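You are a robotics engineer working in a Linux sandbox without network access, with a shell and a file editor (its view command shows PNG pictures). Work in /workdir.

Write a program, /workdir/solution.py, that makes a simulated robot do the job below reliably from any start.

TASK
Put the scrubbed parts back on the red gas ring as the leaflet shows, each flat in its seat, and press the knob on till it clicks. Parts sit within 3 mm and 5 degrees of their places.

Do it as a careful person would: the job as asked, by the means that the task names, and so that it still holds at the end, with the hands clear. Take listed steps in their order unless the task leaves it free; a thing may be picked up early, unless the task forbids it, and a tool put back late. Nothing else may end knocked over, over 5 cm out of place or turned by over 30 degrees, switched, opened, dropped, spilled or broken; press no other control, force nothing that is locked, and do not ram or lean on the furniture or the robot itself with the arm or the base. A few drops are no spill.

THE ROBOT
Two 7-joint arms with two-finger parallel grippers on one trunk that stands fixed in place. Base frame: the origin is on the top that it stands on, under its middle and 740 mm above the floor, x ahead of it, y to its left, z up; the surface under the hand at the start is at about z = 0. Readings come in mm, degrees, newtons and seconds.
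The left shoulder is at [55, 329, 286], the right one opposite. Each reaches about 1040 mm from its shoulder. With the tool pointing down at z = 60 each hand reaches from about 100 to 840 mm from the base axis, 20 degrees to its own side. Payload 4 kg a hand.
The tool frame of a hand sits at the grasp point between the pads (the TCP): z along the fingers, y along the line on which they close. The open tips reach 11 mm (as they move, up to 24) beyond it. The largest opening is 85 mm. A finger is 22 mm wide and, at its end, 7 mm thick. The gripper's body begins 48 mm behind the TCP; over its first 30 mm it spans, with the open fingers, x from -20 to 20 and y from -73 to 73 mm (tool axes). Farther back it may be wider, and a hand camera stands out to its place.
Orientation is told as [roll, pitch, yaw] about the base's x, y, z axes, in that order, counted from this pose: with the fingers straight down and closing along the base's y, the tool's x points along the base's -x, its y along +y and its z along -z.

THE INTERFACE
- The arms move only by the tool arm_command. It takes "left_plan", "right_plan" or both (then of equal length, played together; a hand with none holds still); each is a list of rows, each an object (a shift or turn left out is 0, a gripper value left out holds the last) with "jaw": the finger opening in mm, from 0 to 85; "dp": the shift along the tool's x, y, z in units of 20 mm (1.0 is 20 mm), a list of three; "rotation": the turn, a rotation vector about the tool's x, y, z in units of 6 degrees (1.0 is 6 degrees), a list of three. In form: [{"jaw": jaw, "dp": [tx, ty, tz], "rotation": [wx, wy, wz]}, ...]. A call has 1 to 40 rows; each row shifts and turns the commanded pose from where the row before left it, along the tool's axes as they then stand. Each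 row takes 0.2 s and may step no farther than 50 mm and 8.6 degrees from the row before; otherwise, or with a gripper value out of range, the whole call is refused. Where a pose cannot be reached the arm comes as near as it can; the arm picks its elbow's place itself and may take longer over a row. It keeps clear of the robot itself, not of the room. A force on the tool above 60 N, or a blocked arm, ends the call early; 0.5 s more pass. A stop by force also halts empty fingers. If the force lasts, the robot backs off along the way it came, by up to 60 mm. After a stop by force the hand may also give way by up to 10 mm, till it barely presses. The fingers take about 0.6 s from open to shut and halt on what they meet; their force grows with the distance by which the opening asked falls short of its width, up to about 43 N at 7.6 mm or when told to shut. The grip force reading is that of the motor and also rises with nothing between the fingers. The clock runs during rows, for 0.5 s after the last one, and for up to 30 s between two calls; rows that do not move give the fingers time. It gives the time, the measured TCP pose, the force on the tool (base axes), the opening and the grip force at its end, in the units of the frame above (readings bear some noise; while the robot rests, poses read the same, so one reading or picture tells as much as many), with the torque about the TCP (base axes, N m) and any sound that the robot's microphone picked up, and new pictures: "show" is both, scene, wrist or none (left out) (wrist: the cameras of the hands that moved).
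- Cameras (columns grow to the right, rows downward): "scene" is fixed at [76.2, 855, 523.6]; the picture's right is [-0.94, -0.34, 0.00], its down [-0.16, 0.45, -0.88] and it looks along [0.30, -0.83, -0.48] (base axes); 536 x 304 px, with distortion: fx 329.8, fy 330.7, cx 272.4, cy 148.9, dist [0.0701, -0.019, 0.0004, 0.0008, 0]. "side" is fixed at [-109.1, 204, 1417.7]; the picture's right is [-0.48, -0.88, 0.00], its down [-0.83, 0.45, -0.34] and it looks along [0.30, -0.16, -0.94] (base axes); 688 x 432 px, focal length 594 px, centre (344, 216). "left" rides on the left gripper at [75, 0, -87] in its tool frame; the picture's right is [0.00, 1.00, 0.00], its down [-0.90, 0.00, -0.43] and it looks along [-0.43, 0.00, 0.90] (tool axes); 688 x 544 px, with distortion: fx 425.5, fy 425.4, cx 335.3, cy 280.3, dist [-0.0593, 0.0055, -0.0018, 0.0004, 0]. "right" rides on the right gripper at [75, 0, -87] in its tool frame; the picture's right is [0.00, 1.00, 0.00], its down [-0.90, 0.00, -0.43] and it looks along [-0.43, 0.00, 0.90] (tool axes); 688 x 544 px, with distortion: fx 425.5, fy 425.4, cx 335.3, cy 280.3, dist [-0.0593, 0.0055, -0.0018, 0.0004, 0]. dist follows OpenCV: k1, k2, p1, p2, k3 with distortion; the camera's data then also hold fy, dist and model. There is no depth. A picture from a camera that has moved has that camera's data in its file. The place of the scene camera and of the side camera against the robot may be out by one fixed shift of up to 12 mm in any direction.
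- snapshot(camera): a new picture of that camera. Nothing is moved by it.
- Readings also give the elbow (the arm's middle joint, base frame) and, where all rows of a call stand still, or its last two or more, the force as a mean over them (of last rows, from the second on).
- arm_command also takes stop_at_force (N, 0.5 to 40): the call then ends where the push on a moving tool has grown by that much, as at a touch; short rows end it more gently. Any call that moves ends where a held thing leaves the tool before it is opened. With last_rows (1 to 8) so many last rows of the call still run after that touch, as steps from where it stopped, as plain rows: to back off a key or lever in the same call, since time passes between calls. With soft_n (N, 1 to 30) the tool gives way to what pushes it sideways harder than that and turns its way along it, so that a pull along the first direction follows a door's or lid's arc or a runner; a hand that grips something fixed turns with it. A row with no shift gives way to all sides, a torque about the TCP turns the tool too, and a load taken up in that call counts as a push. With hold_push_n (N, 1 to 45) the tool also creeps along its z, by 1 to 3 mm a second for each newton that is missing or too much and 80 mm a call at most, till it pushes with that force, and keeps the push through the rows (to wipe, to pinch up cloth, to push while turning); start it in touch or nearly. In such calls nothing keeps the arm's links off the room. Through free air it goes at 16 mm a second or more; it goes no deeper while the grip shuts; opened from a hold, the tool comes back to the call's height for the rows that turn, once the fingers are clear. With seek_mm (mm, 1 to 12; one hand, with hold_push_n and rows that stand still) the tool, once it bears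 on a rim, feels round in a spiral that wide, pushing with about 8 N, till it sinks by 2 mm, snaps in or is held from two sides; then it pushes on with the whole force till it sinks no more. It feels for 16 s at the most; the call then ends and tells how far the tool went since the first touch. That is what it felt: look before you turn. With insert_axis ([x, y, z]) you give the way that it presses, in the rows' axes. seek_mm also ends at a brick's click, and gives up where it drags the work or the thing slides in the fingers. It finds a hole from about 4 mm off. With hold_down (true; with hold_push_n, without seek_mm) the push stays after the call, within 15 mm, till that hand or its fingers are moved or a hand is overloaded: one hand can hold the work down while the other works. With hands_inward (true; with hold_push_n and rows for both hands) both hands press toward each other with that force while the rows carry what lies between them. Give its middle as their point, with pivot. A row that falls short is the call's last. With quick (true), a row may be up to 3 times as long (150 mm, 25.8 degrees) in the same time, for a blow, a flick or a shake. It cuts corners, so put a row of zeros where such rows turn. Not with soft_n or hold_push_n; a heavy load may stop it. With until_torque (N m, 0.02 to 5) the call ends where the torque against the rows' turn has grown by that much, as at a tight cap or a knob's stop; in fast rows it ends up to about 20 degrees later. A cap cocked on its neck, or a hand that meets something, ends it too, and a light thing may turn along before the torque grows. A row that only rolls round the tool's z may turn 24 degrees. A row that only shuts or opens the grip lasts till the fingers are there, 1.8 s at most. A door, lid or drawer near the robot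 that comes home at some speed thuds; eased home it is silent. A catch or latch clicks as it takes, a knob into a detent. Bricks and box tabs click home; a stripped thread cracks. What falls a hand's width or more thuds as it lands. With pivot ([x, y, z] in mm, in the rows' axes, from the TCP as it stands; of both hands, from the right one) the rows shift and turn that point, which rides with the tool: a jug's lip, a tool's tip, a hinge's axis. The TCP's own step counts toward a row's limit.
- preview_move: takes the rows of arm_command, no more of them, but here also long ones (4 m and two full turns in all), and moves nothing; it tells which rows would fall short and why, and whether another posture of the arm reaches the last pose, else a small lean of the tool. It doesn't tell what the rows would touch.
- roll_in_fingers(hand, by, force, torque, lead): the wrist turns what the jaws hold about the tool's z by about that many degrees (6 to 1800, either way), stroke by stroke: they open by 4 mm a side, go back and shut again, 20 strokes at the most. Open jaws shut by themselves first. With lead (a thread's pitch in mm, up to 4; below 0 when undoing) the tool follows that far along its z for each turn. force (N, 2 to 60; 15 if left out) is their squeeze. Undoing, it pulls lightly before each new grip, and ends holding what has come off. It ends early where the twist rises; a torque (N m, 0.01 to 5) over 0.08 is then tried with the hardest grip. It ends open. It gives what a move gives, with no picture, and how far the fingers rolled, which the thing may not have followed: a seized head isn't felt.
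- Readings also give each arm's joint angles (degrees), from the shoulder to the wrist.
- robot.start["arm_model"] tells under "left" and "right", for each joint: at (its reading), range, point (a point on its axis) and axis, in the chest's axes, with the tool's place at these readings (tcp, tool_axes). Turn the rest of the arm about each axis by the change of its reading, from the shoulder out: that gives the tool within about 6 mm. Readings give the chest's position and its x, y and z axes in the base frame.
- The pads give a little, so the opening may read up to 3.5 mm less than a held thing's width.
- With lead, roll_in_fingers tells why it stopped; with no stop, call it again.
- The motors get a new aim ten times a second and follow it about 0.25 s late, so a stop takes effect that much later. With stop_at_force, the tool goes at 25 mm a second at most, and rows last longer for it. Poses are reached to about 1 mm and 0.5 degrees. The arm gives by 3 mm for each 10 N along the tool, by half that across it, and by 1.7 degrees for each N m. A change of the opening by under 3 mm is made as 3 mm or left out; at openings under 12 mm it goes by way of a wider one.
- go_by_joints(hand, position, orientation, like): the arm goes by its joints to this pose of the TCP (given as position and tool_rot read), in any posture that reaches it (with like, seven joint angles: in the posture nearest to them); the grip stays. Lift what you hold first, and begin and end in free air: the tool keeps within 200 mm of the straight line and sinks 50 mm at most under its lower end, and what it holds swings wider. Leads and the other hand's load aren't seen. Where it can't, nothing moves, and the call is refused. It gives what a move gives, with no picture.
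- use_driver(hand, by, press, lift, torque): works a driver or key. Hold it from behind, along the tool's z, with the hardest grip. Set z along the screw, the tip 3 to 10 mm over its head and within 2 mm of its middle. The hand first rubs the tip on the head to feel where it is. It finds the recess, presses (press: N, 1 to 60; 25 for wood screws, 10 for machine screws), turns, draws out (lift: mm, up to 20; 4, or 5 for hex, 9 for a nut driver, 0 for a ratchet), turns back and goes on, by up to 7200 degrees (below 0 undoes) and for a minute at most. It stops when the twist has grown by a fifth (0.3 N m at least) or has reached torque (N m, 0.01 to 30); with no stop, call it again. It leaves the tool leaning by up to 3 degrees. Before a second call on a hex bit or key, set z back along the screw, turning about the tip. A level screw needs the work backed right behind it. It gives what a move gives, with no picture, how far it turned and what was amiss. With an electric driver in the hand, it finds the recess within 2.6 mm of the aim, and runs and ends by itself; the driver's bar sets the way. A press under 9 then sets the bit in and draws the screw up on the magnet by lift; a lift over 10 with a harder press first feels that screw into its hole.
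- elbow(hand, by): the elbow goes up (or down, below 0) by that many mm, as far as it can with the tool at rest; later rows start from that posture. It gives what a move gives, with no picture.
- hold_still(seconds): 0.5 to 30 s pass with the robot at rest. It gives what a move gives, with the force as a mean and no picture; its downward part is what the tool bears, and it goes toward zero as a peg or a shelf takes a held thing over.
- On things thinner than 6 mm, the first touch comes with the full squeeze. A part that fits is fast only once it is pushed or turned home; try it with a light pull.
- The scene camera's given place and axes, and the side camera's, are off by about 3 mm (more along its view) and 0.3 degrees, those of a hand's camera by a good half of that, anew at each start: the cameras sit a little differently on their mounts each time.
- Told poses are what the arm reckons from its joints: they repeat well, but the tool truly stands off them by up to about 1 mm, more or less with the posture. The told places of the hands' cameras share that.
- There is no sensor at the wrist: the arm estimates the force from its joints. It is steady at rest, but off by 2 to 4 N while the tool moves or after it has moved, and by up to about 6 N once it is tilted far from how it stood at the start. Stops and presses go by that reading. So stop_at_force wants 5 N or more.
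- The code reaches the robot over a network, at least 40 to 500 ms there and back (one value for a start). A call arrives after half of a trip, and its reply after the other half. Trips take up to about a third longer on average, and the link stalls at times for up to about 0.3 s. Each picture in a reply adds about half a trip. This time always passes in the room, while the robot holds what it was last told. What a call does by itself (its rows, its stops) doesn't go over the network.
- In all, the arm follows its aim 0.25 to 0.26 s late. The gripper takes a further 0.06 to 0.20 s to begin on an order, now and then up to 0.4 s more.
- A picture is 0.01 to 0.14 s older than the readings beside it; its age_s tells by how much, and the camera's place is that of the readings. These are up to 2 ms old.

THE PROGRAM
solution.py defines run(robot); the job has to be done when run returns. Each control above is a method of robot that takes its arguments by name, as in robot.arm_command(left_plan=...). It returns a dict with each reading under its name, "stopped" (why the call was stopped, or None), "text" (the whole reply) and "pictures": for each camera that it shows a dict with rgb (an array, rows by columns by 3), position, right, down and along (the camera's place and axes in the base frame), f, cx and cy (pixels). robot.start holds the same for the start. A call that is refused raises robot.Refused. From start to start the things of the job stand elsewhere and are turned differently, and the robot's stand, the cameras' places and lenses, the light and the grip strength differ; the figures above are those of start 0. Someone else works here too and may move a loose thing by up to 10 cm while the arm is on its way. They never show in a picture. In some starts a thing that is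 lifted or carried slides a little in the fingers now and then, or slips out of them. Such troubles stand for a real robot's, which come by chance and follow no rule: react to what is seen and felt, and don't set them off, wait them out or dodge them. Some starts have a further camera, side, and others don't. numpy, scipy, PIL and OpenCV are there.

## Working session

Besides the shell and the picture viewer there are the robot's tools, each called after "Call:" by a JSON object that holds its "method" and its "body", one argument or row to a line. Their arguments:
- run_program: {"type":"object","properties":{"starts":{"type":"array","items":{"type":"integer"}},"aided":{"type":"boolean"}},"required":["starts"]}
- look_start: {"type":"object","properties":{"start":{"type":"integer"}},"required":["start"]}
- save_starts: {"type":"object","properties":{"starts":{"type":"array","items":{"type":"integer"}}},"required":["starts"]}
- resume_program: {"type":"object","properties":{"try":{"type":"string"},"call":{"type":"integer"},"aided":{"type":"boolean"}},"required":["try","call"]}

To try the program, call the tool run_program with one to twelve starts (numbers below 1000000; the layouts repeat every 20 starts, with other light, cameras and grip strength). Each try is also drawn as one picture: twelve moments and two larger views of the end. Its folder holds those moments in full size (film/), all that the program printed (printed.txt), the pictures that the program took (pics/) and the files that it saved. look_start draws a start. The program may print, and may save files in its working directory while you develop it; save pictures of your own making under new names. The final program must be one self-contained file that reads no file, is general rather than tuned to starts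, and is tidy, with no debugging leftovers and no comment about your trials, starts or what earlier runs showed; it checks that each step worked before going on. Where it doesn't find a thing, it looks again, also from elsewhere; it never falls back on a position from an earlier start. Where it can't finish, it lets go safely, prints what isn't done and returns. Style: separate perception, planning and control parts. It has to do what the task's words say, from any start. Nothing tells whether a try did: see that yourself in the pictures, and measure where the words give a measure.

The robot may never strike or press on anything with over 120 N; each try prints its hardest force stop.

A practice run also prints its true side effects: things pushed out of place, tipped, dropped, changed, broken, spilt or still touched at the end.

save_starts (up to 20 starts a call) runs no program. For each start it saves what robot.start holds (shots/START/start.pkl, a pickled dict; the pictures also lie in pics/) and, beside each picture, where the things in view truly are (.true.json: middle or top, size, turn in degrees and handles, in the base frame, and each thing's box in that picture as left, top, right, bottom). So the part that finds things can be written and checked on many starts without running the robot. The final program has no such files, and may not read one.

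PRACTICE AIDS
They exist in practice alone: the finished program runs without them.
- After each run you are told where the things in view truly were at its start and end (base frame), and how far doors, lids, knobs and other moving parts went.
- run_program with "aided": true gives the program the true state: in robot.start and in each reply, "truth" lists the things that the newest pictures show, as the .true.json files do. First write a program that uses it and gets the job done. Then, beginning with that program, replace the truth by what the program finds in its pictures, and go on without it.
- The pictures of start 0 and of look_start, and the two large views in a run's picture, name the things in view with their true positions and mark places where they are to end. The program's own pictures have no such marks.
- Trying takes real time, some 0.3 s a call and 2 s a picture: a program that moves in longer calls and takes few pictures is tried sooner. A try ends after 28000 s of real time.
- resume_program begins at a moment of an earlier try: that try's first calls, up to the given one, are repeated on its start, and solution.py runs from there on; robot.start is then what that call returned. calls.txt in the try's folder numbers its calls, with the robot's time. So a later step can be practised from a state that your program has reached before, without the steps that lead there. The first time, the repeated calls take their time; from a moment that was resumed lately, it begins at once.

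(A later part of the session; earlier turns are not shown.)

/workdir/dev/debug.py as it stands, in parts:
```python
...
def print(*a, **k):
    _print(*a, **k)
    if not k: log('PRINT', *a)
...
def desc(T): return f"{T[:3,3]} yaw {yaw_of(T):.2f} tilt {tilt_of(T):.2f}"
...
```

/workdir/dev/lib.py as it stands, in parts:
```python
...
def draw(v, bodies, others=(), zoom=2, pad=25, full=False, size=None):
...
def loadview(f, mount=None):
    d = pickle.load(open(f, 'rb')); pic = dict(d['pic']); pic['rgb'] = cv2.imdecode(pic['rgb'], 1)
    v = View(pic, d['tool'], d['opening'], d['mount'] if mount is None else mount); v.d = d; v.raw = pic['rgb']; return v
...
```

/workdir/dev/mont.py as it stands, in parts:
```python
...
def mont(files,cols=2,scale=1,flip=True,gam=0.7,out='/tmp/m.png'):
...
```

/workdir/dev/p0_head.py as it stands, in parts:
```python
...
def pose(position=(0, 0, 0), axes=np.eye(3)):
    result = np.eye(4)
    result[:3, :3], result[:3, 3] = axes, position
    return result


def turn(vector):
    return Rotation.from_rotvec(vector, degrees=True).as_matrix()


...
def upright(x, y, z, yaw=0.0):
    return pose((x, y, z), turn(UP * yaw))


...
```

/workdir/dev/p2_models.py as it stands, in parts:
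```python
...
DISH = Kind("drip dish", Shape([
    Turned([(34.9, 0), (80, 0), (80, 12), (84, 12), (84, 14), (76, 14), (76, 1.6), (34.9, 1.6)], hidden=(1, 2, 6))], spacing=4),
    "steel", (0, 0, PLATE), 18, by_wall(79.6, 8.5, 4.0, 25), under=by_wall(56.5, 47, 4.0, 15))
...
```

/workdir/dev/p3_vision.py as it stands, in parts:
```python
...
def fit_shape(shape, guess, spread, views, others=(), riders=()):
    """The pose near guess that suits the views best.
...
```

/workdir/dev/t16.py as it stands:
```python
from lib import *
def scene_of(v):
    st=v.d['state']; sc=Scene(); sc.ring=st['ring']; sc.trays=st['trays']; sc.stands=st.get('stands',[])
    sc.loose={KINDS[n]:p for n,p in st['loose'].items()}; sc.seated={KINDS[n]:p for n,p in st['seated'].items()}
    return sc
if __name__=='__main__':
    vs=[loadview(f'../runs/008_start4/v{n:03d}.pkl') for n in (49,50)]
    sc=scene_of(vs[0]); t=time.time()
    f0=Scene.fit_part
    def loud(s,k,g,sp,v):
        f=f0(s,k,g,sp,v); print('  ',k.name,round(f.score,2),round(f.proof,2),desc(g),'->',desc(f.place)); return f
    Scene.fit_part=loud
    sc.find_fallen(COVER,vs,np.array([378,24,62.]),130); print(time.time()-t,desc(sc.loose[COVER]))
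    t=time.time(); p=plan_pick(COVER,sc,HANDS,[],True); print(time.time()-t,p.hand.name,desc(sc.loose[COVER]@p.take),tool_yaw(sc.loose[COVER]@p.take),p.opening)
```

View /tmp/m.png

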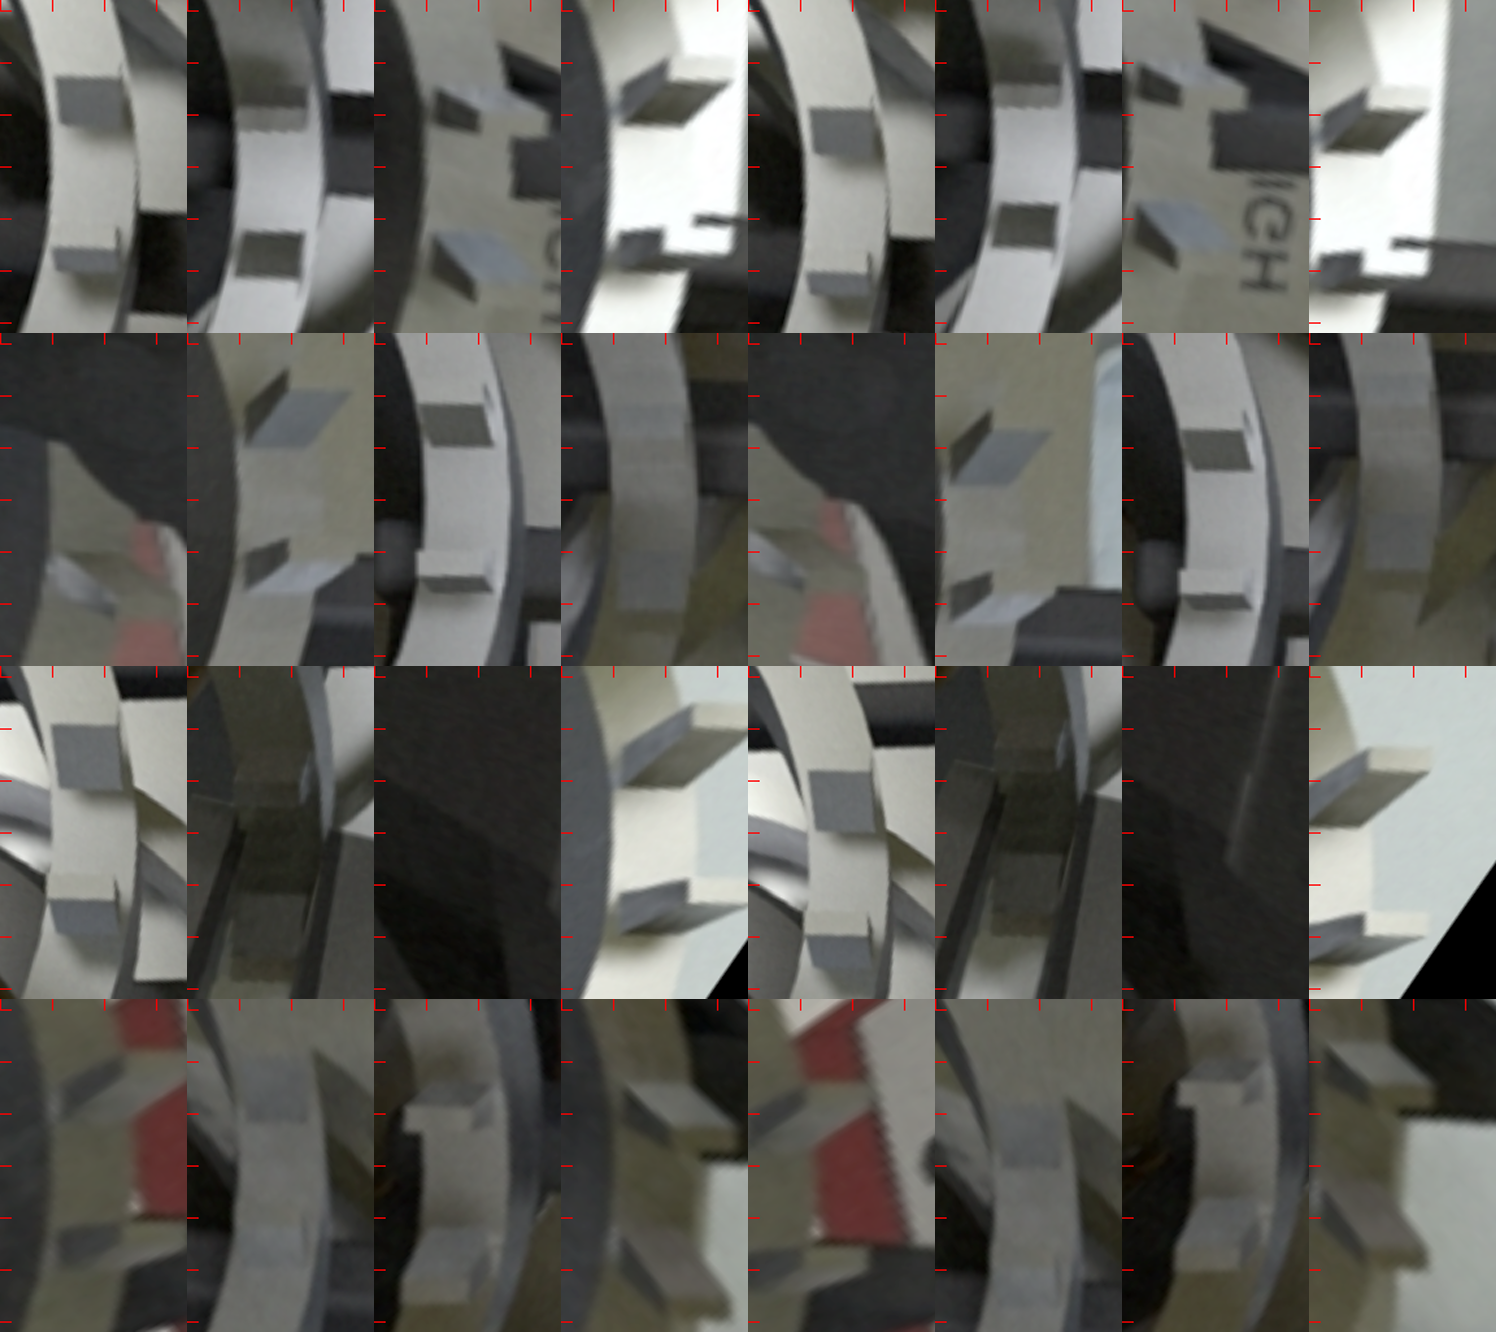

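```bash
cd /workdir/runs; grep -h "PLAN cover\|PLAN control" 010_start*/log.txt | cut -c1-150; echo; sed -n '/== install control knob/,$p' 010_start12/log.txt | grep -v "^    ring" | cut -c1-215 | head -110
```

```text
PLAN cover ring right part [ 245.11 -264.49    3.46] yaw 6.78 tilt 0.19 tool yaw -33 slant 6 lean 6 open 29.5 True 0.2s
PLAN control knob left part [369.58 507.28   3.82] yaw -0.07 tilt 0.09 tool yaw 145 slant 0 lean 0 open 47.0 True 0.4s
PLAN cover ring left part [ 223.42 -339.      2.51] yaw 8.61 tilt 0.34 tool yaw 24 slant 0 lean 0 open 29.5 True 0.0s
PLAN cover ring left part [ 223.74 -339.04    1.84] yaw 8.61 tilt 0.24 tool yaw 74 slant 0 lean 0 open 29.5 True 0.0s
PLAN cover ring left part [ 223.25 -339.14    1.67] yaw 8.60 tilt 0.40 tool yaw 104 slant 0 lean 0 open 29.5 True 0.0s
PLAN cover ring left part [ 223.25 -339.15    1.66] yaw 8.60 tilt 0.44 tool yaw 74 slant 0 lean 0 open 29.5 True 0.1s
PLAN cover ring left part [ 223.27 -339.17    1.66] yaw 8.60 tilt 0.46 tool yaw 104 slant 0 lean 0 open 29.5 True 0.1s
PLAN cover ring NONE True
PLAN cover ring right part [ 223.26 -339.15    1.65] yaw 8.60 tilt 0.43 tool yaw -142 slant 20 lean 20 open 24.5 False 0.1s
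PLAN cover ring left part [ 222.58 -339.43    2.46] yaw 8.60 tilt 0.12 tool yaw -6 slant 0 lean 0 open 29.5 True 0.1s
PLAN cover ring left part [ 221.4  -333.66    2.01] yaw 8.60 tilt 0.13 tool yaw -6 slant 0 lean 0 open 29.5 True 0.1s
PLAN control knob left part [304.11 460.73   3.52] yaw -0.54 tilt 0.06 tool yaw 64 slant 0 lean 0 open 47.0 True 0.4s
PLAN control knob left part [303.34 460.73   3.63] yaw -0.54 tilt 0.14 tool yaw 144 slant 0 lean 0 open 47.0 True 0.4s
PLAN cover ring right part [ 272.6  -345.68    2.23] yaw 13.27 tilt 0.36 tool yaw -112 slant 3 lean 3 open 29.5 True 0.2s
PLAN control knob left part [362.7  451.14   3.81] yaw 1.96 tilt 0.04 tool yaw 37 slant 0 lean 0 open 47.0 True 0.5s
PLAN cover ring right part [ 264.53 -382.42    3.56] yaw 10.09 tilt 0.13 tool yaw -115 slant 3 lean 3 open 29.5 True 0.2s
PLAN control knob left part [360.13 417.14   4.23] yaw -7.35 tilt 0.09 tool yaw 53 slant 0 lean 0 open 47.0 True 0.5s
PLAN cover ring left part [ 225.67 -332.83    2.64] yaw 8.08 tilt 0.36 tool yaw 23 slant 0 lean 0 open 29.5 True 0.0s
PLAN cover ring left part [ 224.99 -332.51    3.21] yaw 8.08 tilt 0.14 tool yaw 68 slant 0 lean 0 open 29.5 True 0.1s
PLAN cover ring left part [ 225.32 -332.67    2.93] yaw 8.08 tilt 0.11 tool yaw -7 slant 0 lean 0 open 29.5 True 0.1s
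PLAN control knob left part [323.18 448.08   3.92] yaw -0.16 tilt 0.06 tool yaw 60 slant 0 lean 0 open 47.0 True 0.4s
PLAN cover ring left part [ 240.28 -299.8     3.12] yaw 10.41 tilt 0.47 tool yaw 30 slant 0 lean 0 open 29.5 True 0.1s
PLAN cover ring right part [ 241.4  -299.27    3.48] yaw 10.41 tilt 0.25 tool yaw -105 slant 6 lean 6 open 29.5 True 0.1s
PLAN control knob left part [303.48 512.49   4.31] yaw 3.56 tilt 0.08 tool yaw 149 slant 0 lean 0 open 47.0 True 0.6s
PLAN cover ring right part [ 276.14 -405.17    3.77] yaw 10.83 tilt 0.27 tool yaw -104 slant 0 lean 0 open 29.5 True 0.1s
PLAN control knob left part [358.27 421.43   3.8 ] yaw -2.97 tilt 0.25 tool yaw 32 slant 0 lean 0 open 47.0 True 0.5s
PLAN cover ring right part [ 274.66 -405.73    2.12] yaw 12.37 tilt 0.50 tool yaw -103 slant 1 lean 0 open 29.5 True 0.1s
PLAN control knob left part [368.64 409.87   4.26] yaw -1.78 tilt 0.07 tool yaw 33 slant 0 lean 0 open 47.0 True 0.3s
PLAN control knob left part [368.07 410.02   4.72] yaw -1.78 tilt 0.12 tool yaw 143 slant 0 lean 0 open 47.0 True 0.4s

== install control knob
PLAN control knob left part [304.11 460.73   3.52] yaw -0.54 tilt 0.06 tool yaw 64 slant 0 lean 0 open 47.0 True 0.4s
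  [l t=544.8 [303.5, 460.0, 131.5] [0.0, -0.1, 64.5] err [-0.5, -0.7, 1.5, 0.1, 0.0, 0.0] F [0.6, 1.0, 2.0] jaw 47.1 J [-169, -19, -126, 130, -24, 40, 176]   ]
  [view 99 left t=544.8 cpu=141] TRUE control knob [304.0, 461.0, 14.0] tilt 0
    fit control knob 0.76 0.68 [303.75 460.92   3.53] yaw -0.54 tilt 0.08 [-0.35  0.19  0.   -0.07  0.    0.  ]
  [l t=545.9 [304.6, 459.9, 113.7] [0.4, -0.4, 64.6] err [0.9, -1.1, 55.2, 0.6, 0.2, 0.1] F [1.4, 0.1, 1.4] jaw 47.1 J [-175, -20, -134, 132, -25, 36, 175]   ]
  [view 100 left t=545.9 cpu=141] TRUE control knob [304.0, 461.0, 14.0] tilt 0
    fit control knob 0.78 0.7 [303.34 460.73   3.63] yaw -0.54 tilt 0.14 [-0.41 -0.19  0.1  -0.07  0.   -0.  ]
  [l t=547.1 [304.3, 459.9, 112.8] [0.3, -0.4, 64.6] err [1.0, -0.9, 80.2, 0.6, 0.2, 0.1] F [1.6, 0.3, 2.6] jaw 47.1 J [-175, -20, -134, 132, -25, 36, 176]   ]
  [l t=548.2 [302.6, 461.0, 130.3] [0.1, 0.3, 64.6] err [-0.6, -0.0, 0.6, -0.1, 0.3, 0.1] F [0.1, 0.9, 2.2] jaw 47.1 J [-173, -18, -131, 130, -22, 40, 173]   ]
PRINT Setback: the fingers got no hold of the control knob
== install control knob
PLAN control knob left part [303.34 460.73   3.63] yaw -0.54 tilt 0.14 tool yaw 144 slant 0 lean 0 open 47.0 True 0.4s
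  [l t=552.3 [303.3, 461.1, 129.6] [0.1, 0.1, 144.3] err [0.1, 0.1, -0.4, -0.0, 0.0, -0.2] F [1.4, -0.6, 0.8] jaw 47.1 J [-161, -25, -112, 130, -34, 45, 107]   ]
  [view 101 left t=552.3 cpu=142] TRUE control knob [304.0, 461.0, 14.0] tilt 0
    fit control knob 0.86 0.77 [303.61 460.59   3.78] yaw -0.54 tilt 0.18 [ 0.27 -0.14  0.15  0.01 -0.08  0.  ]
  [l t=553.9 [304.3, 459.7, 58.8] [0.2, 0.2, 144.3] err [0.8, -1.0, 0.1, -0.2, 0.1, -0.2] F [0.7, 0.5, 0.2] jaw 47.1 J [-171, -36, -122, 136, -56, 37, 128]   ]
  [view 102 left t=553.9 cpu=142] TRUE control knob [304.0, 461.0, 14.0] tilt 0
    fit control knob 0.79 0.71 [303.01 460.84   3.55] yaw -0.54 tilt 0.26 [-0.6   0.25 -0.22  0.05 -0.12 -0.  ]
  [l t=556.4 [302.9, 461.2, 32.5] [-0.3, 0.4, 144.8] err [0.0, 0.3, 0.0, 0.1, -0.2, 0.3] F [1.5, 0.0, 0.8] jaw 47.1 J [-170, -44, -119, 137, -69, 41, 141]   ]
  [l t=557.9 [302.7, 461.4, 32.2] [-0.3, 0.4, 144.8] err [-0.2, 0.2, -0.3, 0.0, 0.0, 0.0] F [1.4, 0.0, 1.0] jaw 36.0 J [-170, -44, -119, 137, -70, 41, 141]   ]
  [l t=564.1 [217.6, 108.8, 192.2] [0.0, 0.0, 142.5] err [8.0, 35.7, 63.3, 0.0, 0.0, 0.2] F [0.6, 1.1, 0.9] jaw 36.0 J [-84, -78, -46, 125, -52, 117, 80]   ]
  [view 103 left t=564.1 cpu=142] TRUE control knob [218.0, 108.0, 174.0] tilt 1
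    held control knob 0.62 [217.58 108.66 163.08] yaw -2.50 tilt 0.34 [-0.02 -0.14 -0.2  -0.29  0.18  0.  ]
== lower control knob
  [l t=565.2 [217.6, 109.0, 192.2] [-0.1, 0.2, 142.5] err [8.1, 35.7, 85.8, -0.4, 0.0, 0.2] F [0.3, 0.1, 1.9] jaw 36.0 J [-83, -79, -45, 125, -52, 117, 80]   ]
  [view 104 left t=565.2 cpu=142] TRUE control knob [218.0, 108.0, 174.0] tilt 0
    held control knob 0.61 [217.59 108.97 163.2 ] yaw -2.50 tilt 0.39 [-0.1   0.14  0.13 -0.06  0.03 -0.  ]
  [l t=578.2 [217.1, 106.8, 186.4] [-0.1, 0.2, 142.5] err [7.7, 33.0, 97.3, -0.5, 0.0, 0.2] F [1.1, 1.2, 1.0] jaw 36.0 J [-84, -80, -45, 126, -52, 118, 80]   ]
  [l t=579.1 [217.1, 106.8, 186.4] [-0.1, 0.2, 142.5] err [0.0, 0.0, 0.0, 0.0, 0.0, 0.0] F [1.1, 1.1, 1.0] jaw 36.0 J [-84, -80, -45, 126, -52, 118, 80]   ]
  [view 105 left t=579.1 cpu=142] TRUE control knob [217.0, 106.0, 169.0] tilt 0
    held control knob 0.64 [217.34 106.84 157.54] yaw -2.50 tilt 0.38 [ 0.25  0.06  0.14  0.02 -0.05  0.  ]
  [l t=580.2 [217.1, 106.8, 186.4] [-0.1, 0.2, 142.5] err [7.9, 33.0, 80.1, -0.5, -0.0, 0.1] F [1.1, 1.1, 1.1] jaw 36.0 J [-84, -80, -45, 126, -52, 118, 80]   ]
  [view 106 left t=580.2 cpu=142] TRUE control knob [217.0, 106.0, 169.0] tilt 0
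    held control knob 0.62 [217.32 106.78 157.6 ] yaw -2.50 tilt 0.32 [-0.02 -0.06  0.06  0.05  0.12 -0.  ]
  [l t=592.4 [217.1, 106.8, 186.4] [-0.1, 0.2, 142.5] err [7.9, 32.9, 97.6, -0.5, 0.1, 0.2] F [1.1, 1.3, 0.9] jaw 36.0 J [-84, -80, -45, 126, -52, 118, 80]   ]
  [l t=593.2 [217.1, 106.8, 186.4] [-0.1, 0.2, 142.5] err [0.0, 0.0, 0.0, 0.0, 0.0, 0.0] F [1.2, 1.3, 1.1] jaw 36.0 J [-84, -80, -45, 126, -52, 118, 80]   ]
  [view 107 left t=593.2 cpu=143] TRUE control knob [217.0, 106.0, 169.0] tilt 0
    held control knob 0.64 [217.32 106.75 157.6 ] yaw -2.50 tilt 0.43 [ 0.01 -0.03 -0.   -0.1  -0.16 -0.  ]
  [l t=594.3 [217.1, 106.8, 186.4] [-0.1, 0.2, 142.5] err [7.9, 33.0, 80.1, -0.6, -0.1, 0.2] F [1.0, 1.2, 1.0] jaw 36.0 J [-84, -80, -45, 126, -52, 118, 80]   ]
  [view 108 left t=594.3 cpu=143] TRUE control knob [217.0, 106.0, 169.0] tilt 0
    held control knob 0.63 [217.35 106.75 157.57] yaw -2.50 tilt 0.42 [ 0.02 -0.01 -0.03 -0.    0.06  0.  ]
  [l t=606.5 [217.1, 106.8, 186.4] [-0.1, 0.2, 142.5] err [7.9, 33.0, 97.6, -0.6, 0.0, 0.2] F [1.1, 1.3, 1.0] jaw 36.0 J [-84, -80, -45, 126, -52, 118, 80]   ]
  [l t=607.4 [217.1, 106.8, 186.4] [-0.1, 0.2, 142.5] err [0.0, 0.0, 0.0, 0.0, 0.0, 0.0] F [1.0, 1.2, 1.1] jaw 36.0 J [-84, -80, -45, 126, -52, 118, 80]   ]
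  [view 109 left t=607.4 cpu=143] TRUE control knob [217.0, 106.0, 169.0] tilt 0
    held control knob 0.63 [217.34 106.75 157.57] yaw -2.50 tilt 0.32 [-0.01  0.01 -0.01  0.11 -0.    0.  ]
  [l t=608.5 [217.1, 106.8, 186.4] [-0.1, 0.2, 142.5] err [7.9, 32.9, 80.2, -0.5, 0.0, 0.1] F [1.1, 1.2, 1.0] jaw 36.0 J [-84, -80, -45, 126, -52, 118, 80]   ]
  [view 110 left t=608.5 cpu=143] TRUE control knob [217.0, 106.0, 169.0] tilt 0
    held control knob 0.61 [217.36 106.74 157.63] yaw -2.50 tilt 0.65 [ 0.02 -0.02  0.07 -0.23 -0.31  0.  ]
  [l t=620.8 [217.1, 106.8, 186.4] [-0.1, 0.2, 142.5] err [7.8, 33.0, 97.7, -0.7, -0.3, 0.1] F [1.2, 1.2, 0.9] jaw 36.0 J [-84, -80, -45, 126, -52, 118, 80]   ]
  [l t=621.7 [217.1, 106.8, 186.4] [-0.1, 0.2, 142.5] err [0.0, 0.0, 0.0, 0.0, 0.0, 0.0] F [1.1, 1.3, 1.1] jaw 36.0 J [-84, -80, -45, 126, -52, 118, 80]   ]
  [view 111 left t=621.7 cpu=143] TRUE control knob [217.0, 106.0, 169.0] tilt 0
    held control knob 0.63 [217.33 106.76 157.61] yaw -2.50 tilt 0.55 [-0.03  0.02 -0.02  0.02  0.18 -0.  ]
  [l t=622.8 [217.1, 106.8, 186.4] [-0.1, 0.2, 142.5] err [7.9, 33.1, 80.2, -0.7, -0.1, 0.2] F [1.1, 1.2, 1.1] jaw 36.0 J [-84, -80, -45, 126, -52, 118, 80]   ]
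  [view 112 left t=622.8 cpu=143] TRUE control knob [217.0, 106.0, 169.0] tilt 0
    held control knob 0.63 [217.35 106.85 157.56] yaw -2.50 tilt 0.48 [ 0.02  0.09 -0.05  0.12 -0.08  0.  ]
  [l t=635.0 [217.1, 106.8, 186.4] [-0.1, 0.2, 142.5] err [7.8, 32.9, 97.7, -0.6, -0.2, 0.2] F [1.0, 1.3, 1.0] jaw 36.0 J [-84, -80, -45, 126, -52, 118, 80]   ]
  [l t=635.8 [217.1, 106.8, 186.4] [-0.1, 0.2, 142.5] err [0.0, 0.0, 0.0, 0.0, 0.0, 0.0] F [0.9, 1.3, 1.1] jaw 36.0 J [-84, -80, -45, 126, -52, 118, 80]   ]
  [view 113 left t=635.8 cpu=143] TRUE control knob [217.0, 106.0, 169.0] tilt 0
    held control knob 0.64 [217.32 106.87 157.51] yaw -2.50 tilt 0.36 [-0.03  0.02 -0.04  0.06  0.14  0.  ]
PRINT Setback: the control knob won't go into its seat
== set_down
  [l t=637.0 [217.1, 106.8, 186.4] [-0.1, 0.2, 142.5] err [-122.8, -265.5, 104.1, -0.3, -0.1, -2.5] F [1.0, 1.3, 1.2] jaw 36.0 J [-84, -80, -45, 126, -52, 118, 80]   ]
  [l t=637.8 [217.1, 106.8, 186.4] [-0.1, 0.2, 142.5] err [0.0, 0.0, 157.5, 0.0, 0.0, 0.0] F [1.0, 1.4, 1.1] jaw 36.0 J [-84, -80, -45, 126, -52, 118, 80]   ]
== release control knob
  [l t=639.3 [217.1, 106.8, 186.3] [-0.1, 0.2, 142.5] err [0.0, 0.0, -0.1, 0.0, 0.0, 0.0] F [0.9, 1.3, 1.3] jaw 39.7 J [-84, -80, -45, 126, -52, 118, 80]  thud ]
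  [l t=640.2 [217.1, 106.8, 186.3] [-0.1, 0.2, 142.5] err [0.0, 0.0, -22.0, 0.0, 0.0, 0.0] F [0.9, 1.3, 1.2] jaw 39.7 J [-84, -80, -45, 126, -52, 118, 80]   ]
  [l t=641.6 [217.1, 106.8, 186.3] [-0.1, 0.2, 142.5] err [0.0, 0.0, -52.0, 0.0, 0.0, 0.0] F [1.1, 1.3, 1.2] jaw 85.2 J [-84, -80, -45, 126, -52, 118, 80]   ]
  [view 114 left t=641.6 cpu=144] TRUE control knob [218.0, 106.0, 72.0] tilt 0
    fit control knob 0.12 0.13 [219.24 105.45 157.23] yaw -2.50 tilt 1.50 [ 1.92 -1.42 -0.28  0.81  1.53  0.  ]
== search control knob
  [l t=642.6 [217.1, 106.8, 186.3] [-0.1, 0.2, 142.5] err [-0.2, -25.7, -53.0, 9.1, 4.4, 52.4] F [1.1, 1.3, 1.2] jaw 85.2 J [-84, -80, -45, 126, -52, 118, 80]   ]
  [view 115 left t=642.6 cpu=144] TRUE control knob [218.0, 106.0, 72.0] tilt 0
  [l t=643.6 [217.1, 106.8, 186.3] [-0.1, 0.2, 142.5] err [19.3, 19.4, -33.2, -11.5, -0.9, 97.2] F [1.0, 1.2, 1.2] jaw 85.2 J [-84, -80, -45, 126, -52, 118, 80]   ]
  [view 116 left t=643.6 cpu=144] TRUE control knob [218.0, 106.0, 72.0] tilt 0
  [l t=644.7 [217.1, 106.8, 186.3] [-0.1, 0.2, 142.5] err [-17.9, 21.0, -33.2, -7.0, -7.5, 12.5] F [0.9, 1.4, 1.2] jaw 85.2 J [-84, -80, -45, 126, -52, 118, 80]   ]
  [view 117 left t=644.7 cpu=144] TRUE control knob [218.0, 106.0, 72.0] tilt 0
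    fit control knob 0.91 0.82 [217.9  107.05  61.43] yaw 0.00 tilt 0.33 [-0.66 -0.43  1.28  0.14  0.3   0.  ]
    fit control knob 0.91 0.82 [217.9  107.04  61.46] yaw 0.00 tilt 0.34 [ 0.01 -0.01  0.02 -0.    0.01  0.  ]
    fit control knob 0.91 0.82 [217.9  107.05  61.43] yaw 0.00 tilt 0.33 [-0.66 -0.43  1.28  0.14  0.3   0.  ]
    fit control knob 0.91 0.82 [217.9  107.04  61.46] yaw 0.00 tilt 0.34 [ 0.01 -0.01  0.02 -0.    0.01  0.  ]
    fit control knob 0.91 0.82 [217.9  107.05  61.43] yaw 0.00 tilt 0.33 [-0.66 -0.43  1.28  0.14  0.3   0.  ]
    fit control knob 0.91 0.82 [217.9  107.04  61.46] yaw 0.00 tilt 0.34 [ 0.01 -0.01  0.02 -0.    0.01  0.  ]
  BOOK control knob [217.9  107.04  61.46] yaw 0.00 tilt 0.34
== inspect
  [l t=648.1 [217.1, 106.8, 186.3] [-0.1, 0.2, 142.5] err [-97.4, 8.3, -43.3, 9.1, 4.4, 52.4] F [1.0, 1.3, 1.2] jaw 85.2 J [-84, -80, -45, 126, -52, 118, 80]   ]
  [view 118 left t=648.1 cpu=146] TRUE control knob [218.0, 106.0, 72.0] tilt 0
  [l t=649.1 [217.1, 106.8, 186.3] [-0.1, 0.2, 142.5] err [-87.5, 48.6, -36.5, -11.5, -0.9, 97.2] F [0.9, 1.3, 1.2] jaw 85.2 J [-84, -80, -45, 126, -52, 118, 80]   ]
  [view 119 left t=649.1 cpu=146] TRUE control knob [218.0, 106.0, 72.0] tilt 0
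  [l t=650.1 [217.1, 106.8, 186.3] [-0.1, 0.2, 142.5] err [-106.4, 49.4, -36.5, -7.0, -7.5, 12.5] F [1.0, 1.3, 1.2] jaw 85.2 J [-84, -80, -45, 126, -52, 118, 80]   ]
  [view 120 left t=650.1 cpu=146] TRUE control knob [218.0, 106.0, 72.0] tilt 0
    misfit pot trivet [0.33 0.   0.11] [-0.05 -0.32  0.  ]
    fit pot trivet 0.77 0.64 [339.11  67.57 132.94] yaw -2.48 tilt 0.78 [-0.27  0.97  0.94 -0.5   0.59  0.34]
    misfit pot trivet [0.29 2.32 0.15] [-0.08 -0.28  1.44]
    misfit pan support [0.26 0.   0.15] [0.22 0.13 0.  ]
    misfit burner cap [0.24 0.   0.  ] [0.19 0.14 0.  ]
    fit burner cap 0.0 0.2 [339.65  67.05 113.  ] yaw -2.74 tilt 0.00 [0. 0. 0. 0. 0. 0.]
    misfit small crown [0.62 0.   0.  ] [0.3  0.54 0.  ]
    fit small crown 0.0 0.2 [339.78  67.45  92.  ] yaw -2.76 tilt 0.00 [0. 0. 0. 0. 0. 0.]
    misfit cover ring [1.1 0.  0. ] [1.03 0.39 0.  ]
    fit cover ring 0.51 0.34 [339.8   68.52  98.82] yaw -2.91 tilt 0.68 [-0.7   1.26 -0.18 -0.32  0.6  -0.  ]
    misfit cover ring [0.8  1.03 0.  ] [0.55 0.58 0.33]
    misfit large crown [0.88 0.   0.  ] [ 0.58 -0.66  0.  ]
    misfit burner base [0.77 0.   0.  ] [0.7  0.32 0.  ]
    misfit drip dish [0.9 0.  0. ] [ 0.82 -0.37  0.  ]
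    fit drip dish 0.82 0.59 [339.99  67.62  61.67] yaw -2.53 tilt 2.00 [-0.26  1.11 -0.33 -0.44  1.95  0.  ]
    misfit drip dish [0.88 3.23 0.  ] [ 0.76 -0.44  0.17]
== put_aside pot trivet
PLAN pot trivet right part [339.35  66.65 132.  ] yaw -2.55 tilt 0.00 tool yaw -3 slant 0 lean 0 open 20.0 False 0.1s
  [l t=652.1 [217.1, 106.8, 186.3] [-0.1, 0.2, 142.5] err [-132.9, -393.2, -53.7, -0.2, -0.2, 62.5] F [0.9, 1.3, 1.3] jaw 85.2 J [-84, -80, -45, 126, -52, 118, 80]   ]
```

```bash
cd /workdir/runs; f(){ grep "^  \[$2 \|^==" $1/log.txt | sed -E 's/err.*J \[/J [/; s/\] +stopped.*/]/' | grep -v "lower\|release" | awk '/^==/{print; next} {k++; print}' | cut -c1-120; }; f 010_start12 l | awk 'NR<140' | awk '/^==/{print; last=""; next} {split($0,a,"J \\["); split(a[2],j,","); if (last=="" || (j[1]-last)^2>64) {print; last=j[1]}}'; echo; for d in 008_start* 010_start*; do echo -n "$d: "; for h in l r; do grep "^  \[$h " $d/log.txt | sed -E 's/.*J \[//; s/\].*//' | tr -d , | awk -v h=$h 'BEGIN{a=999;b=-999;c=999;d=999;e=-999}{if($1<a)a=$1; if($1>b)b=$1; if($2<c)c=$2; if($3<d)d=$3; if($3>e)e=$3; if($7>g)g=$7} END{printf "%s J1 %d..%d J2>%d J3 %d..%d J7<%d | ",h,a,b,c,d,e,g}'; done; echo; done
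```

```text
== prepare
  [l t=2.2 [349.8, 379.8, 239.6] [0.1, -0.1, -0.1] J [9, 2, 20, 118, -1, 60, -169]   ]
== survey right
  [l t=60.7 [347.4, 68.3, 259.3] [-0.2, 10.1, -0.4] J [13, 23, -34, 92, 6, 76, 133]   ]
  [l t=68.5 [323.0, 65.1, 175.4] [-0.2, -10.2, 55.1] J [48, 20, -7, 110, 15, 54, 61]   ]
  [l t=71.3 [322.2, 93.3, 249.0] [0.3, 10.3, 100.0] J [34, 5, -1, 114, -9, 54, 49]   ]
== survey left
  [l t=74.6 [377.8, 403.9, 250.0] [0.1, 9.7, 75.1] J [-3, 10, 21, 108, -12, 69, 134]   ]
== install drip dish
  [l t=84.2 [321.4, 394.3, 130.5] [-0.2, -0.2, 44.3] J [4, 12, 21, 134, -8, 35, 159]   ]
  [l t=86.1 [321.7, 394.0, 53.2] [0.1, -0.1, 44.4] J [-10, 26, 5, 138, -8, 16, 158]   ]
  [l t=94.3 [287.5, 125.6, 132.2] [0.4, 0.5, 42.4] J [32, 17, -12, 126, 5, 38, 91]   ]
== install burner base
  [l t=108.5 [237.4, 331.4, 130.5] [0.3, 25.0, 25.1] J [-5, 20, 7, 130, -9, 55, 174]   ]
  [l t=110.1 [215.9, 321.3, 78.3] [-0.1, 24.8, 23.9] J [-14, 27, -6, 137, -6, 40, 170]   ]
  [l t=112.6 [205.8, 316.9, 54.5] [-0.1, 24.9, 24.4] J [-23, 33, -19, 139, 4, 33, 157]   ]
  [l t=118.6 [346.7, 70.3, 154.0] [0.1, 25.3, 22.7] J [6, 37, -33, 98, -2, 63, 123]   ]
== install large crown
  [l t=135.2 [348.5, 500.1, 238.6] [-0.1, 0.4, 80.0] J [-38, 9, -8, 111, 1, 61, 130]   ]
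== search cover ring
  [l t=261.0 [240.7, 258.0, 237.4] [0.0, 9.9, 90.1] J [-23, -14, -22, 132, -17, 62, 100]   ]
  [l t=263.8 [202.4, 202.1, 213.1] [-0.2, -9.9, 45.1] J [-11, -14, -54, 133, -2, 55, 94]   ]
  [l t=267.7 [274.9, 198.4, 213.1] [-0.2, -10.5, 129.9] J [-85, -25, -96, 118, -19, 69, 49]   ]
  [l t=295.5 [449.3, 259.8, 239.0] [-0.2, 10.4, 90.2] J [-140, -24, -122, 102, -32, 71, 117]   ]
  [l t=298.3 [411.8, 202.3, 213.5] [-0.1, -10.0, 45.0] J [-114, -20, -126, 110, -9, 53, 126]   ]
  [l t=301.9 [484.7, 198.8, 213.0] [0.1, -10.4, 129.8] J [-126, -44, -114, 84, -31, 83, 63]   ]
  [l t=325.9 [348.4, 499.7, 239.6] [-0.3, -0.2, 80.1] J [-164, -15, -119, 110, -15, 63, 151]   ]
== install cover ring
  [l t=345.9 [212.4, -279.9, 212.4] [0.6, 0.0, 25.4] J [-95, -52, -148, 47, -25, 87, 92]   ]
== install cover ring
  [l t=351.1 [212.9, -279.9, 211.7] [0.5, 0.1, 25.4] J [-95, -52, -148, 47, -25, 87, 93]   ]
== install cover ring
  [l t=356.1 [212.9, -279.9, 211.7] [0.5, 0.1, 25.4] J [-95, -52, -148, 47, -25, 87, 93]   ]
== install cover ring
  [l t=361.1 [212.9, -279.9, 211.7] [0.5, 0.1, 25.4] J [-95, -52, -148, 47, -25, 87, 93]   ]
== install cover ring
  [l t=366.1 [212.9, -279.9, 211.7] [0.5, 0.1, 25.4] J [-95, -52, -148, 47, -25, 87, 93]   ]
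== install cover ring
== put_aside cover ring
  [l t=375.3 [350.2, 500.4, 237.6] [-0.4, 0.2, 79.7] J [-158, -20, -108, 110, -22, 66, 159]   ]
== install cover ring
  [l t=397.2 [230.3, -300.7, 129.8] [-0.2, 0.2, -6.0] J [-96, -59, -146, 48, -30, 79, 127]   ]
== install cover ring
  [l t=399.6 [226.5, -294.3, 130.7] [0.0, 0.3, -6.5] J [-95, -58, -147, 50, -28, 78, 127]   ]
  [l t=410.4 [350.3, 104.4, 151.1] [-0.3, 0.0, -17.5] J [-129, -21, -157, 114, -12, 47, 176]   ]
== install small crown
  [l t=424.4 [425.7, 459.4, 129.3] [-0.2, 0.1, 84.6] J [-169, -31, -132, 112, -31, 50, 149]   ]
  [l t=435.4 [337.6, 66.9, 164.3] [0.1, 0.2, 82.3] J [-103, -28, -128, 110, -27, 55, 85]   ]
== install burner cap
  [l t=449.9 [361.0, 461.3, 130.5] [0.2, 0.2, 59.4] J [-171, -24, -133, 122, -26, 44, 176]   ]
== install burner cap
  [l t=457.6 [360.5, 460.2, 129.5] [-0.1, 0.3, 119.5] J [-164, -28, -121, 122, -34, 48, 124]   ]
  [l t=461.5 [360.0, 461.8, 26.6] [-0.3, -0.3, 119.4] J [-173, -42, -132, 128, -59, 35, 146]   ]
  [l t=468.6 [339.5, 66.2, 166.6] [0.3, 0.1, 117.2] J [-93, -38, -108, 109, -40, 64, 64]   ]
== install pan support
  [l t=481.6 [349.4, 500.3, 240.1] [0.0, 0.1, 80.1] J [-159, -19, -110, 109, -19, 65, 156]   ]
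== install pot trivet
  [l t=512.8 [268.0, 437.9, 131.3] [0.4, 9.8, 74.6] J [-176, -20, -125, 131, -27, 50, 176]   ]
== install pot trivet
  [l t=519.2 [272.6, 447.1, 129.7] [5.9, 0.3, 104.7] J [-163, -23, -117, 131, -24, 46, 138]   ]
  [l t=520.9 [267.0, 444.5, 57.3] [5.9, 0.3, 104.6] J [-176, -32, -131, 137, -42, 33, 155]   ]
  [l t=530.4 [386.1, 76.6, 194.5] [-0.1, 0.2, 102.0] J [-98, -42, -102, 101, -43, 74, 85]   ]
== install control knob
  [l t=544.8 [303.5, 460.0, 131.5] [0.0, -0.1, 64.5] J [-169, -19, -126, 130, -24, 40, 176]   ]

008_start0: l J1 -121..48 J2>-19 J3 -90..26 J7<155 | r J1 -76..51 J2>-4 J3 -74..40 J7<175 | 
008_start2: l J1 -38..57 J2>2 J3 -34..70 J7<174 | r J1 -73..53 J2>-1 J3 -105..15 J7<135 | 
008_start3: l J1 -39..47 J2>-6 J3 -45..30 J7<158 | r J1 -75..52 J2>-7 J3 -73..40 J7<176 | 
008_start4: l J1 -73..44 J2>-4 J3 -106..26 J7<153 | r J1 -76..48 J2>-5 J3 -100..16 J7<160 | 
008_start5: l J1 -21..46 J2>-6 J3 -34..30 J7<166 | r J1 -75..46 J2>-6 J3 -73..21 J7<175 | 
008_start6: l J1 -40..50 J2>-5 J3 -43..34 J7<166 | r J1 -76..54 J2>-5 J3 -100..45 J7<148 | 
008_start7: l J1 -27..52 J2>2 J3 -28..65 J7<170 | r J1 -72..54 J2>-2 J3 -105..33 J7<137 | 
008_start8: l J1 -33..50 J2>-4 J3 -37..57 J7<166 | r J1 -75..45 J2>-4 J3 -73..26 J7<176 | 
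010_start10: l J1 -49..47 J2>2 J3 -39..27 J7<165 | r J1 -73..54 J2>-3 J3 -72..17 J7<176 | 
010_start11: l J1 -74..61 J2>-5 J3 -84..20 J7<173 | r J1 -73..44 J2>-6 J3 -71..10 J7<176 | 
010_start12: l J1 -176..48 J2>-80 J3 -159..24 J7<176 | r J1 -175..75 J2>-57 J3 -153..20 J7<176 | 
010_start13: l J1 -62..53 J2>-14 J3 -43..67 J7<162 | r J1 -73..58 J2>-14 J3 -72..18 J7<176 | 
010_start14: l J1 -89..66 J2>-13 J3 -103..66 J7<161 | r J1 -73..88 J2>-4 J3 -72..54 J7<176 | 
010_start16: l J1 -53..70 J2>-6 J3 -61..35 J7<154 | r J1 -73..42 J2>-6 J3 -72..5 J7<176 | 
010_start17: l J1 -66..63 J2>-13 J3 -56..36 J7<168 | r J1 -100..51 J2>-20 J3 -78..18 J7<176 | 
010_start18: l J1 -67..60 J2>-13 J3 -45..41 J7<169 | r J1 -159..58 J2>-61 J3 -129..26 J7<175 | 
010_start19: l J1 -70..94 J2>-31 J3 -85..70 J7<164 | r J1 -176..44 J2>-62 J3 -154..10 J7<175 | 
010_start9: l J1 -176..44 J2>-47 J3 -153..29 J7<176 | r J1 -176..44 J2>-58 J3 -156..11 J7<176 | 
```

```bash
cd /workdir/dev; cat > t20.py <<'EOF'
from t16 import *
ims=[]
for n,T in ((18,pose((364.49,13.8,98.39),turn(np.array([3.9,3.07,0])))),(19,upright(368.55,14.27,82.5)),(20,upright(368.4,13.1,62))):
    v=loadview(f'../runs/010_start11/v{n:03d}.pkl')
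    f=fit_shape(DISH.shape,T,(1,1,1,1,1,0),[v]); print(f.score,f.proof,desc(f.place))
    ims.append(draw(v,[(DISH.shape,f.place)],size=900))
v=loadview(f'../runs/010_start11/v016.pkl'); ims.append(draw(v,[(DISH.shape,upright(423.94,299.29,3.66))],size=900))
mont(ims,2,1,flip=False,gam=1)
EOF
python3 t20.py
```

```text
0.5190540404819681 0.4891191530671635 [364.5   13.84  98.37] yaw -0.02 tilt 5.18
0.514470515895547 0.45937079780725737 [368.6   14.26  82.41] yaw -0.00 tilt 0.76
0.38972710000492644 0.34325271069910274 [368.4   12.95  62.01] yaw -0.00 tilt 0.42
```

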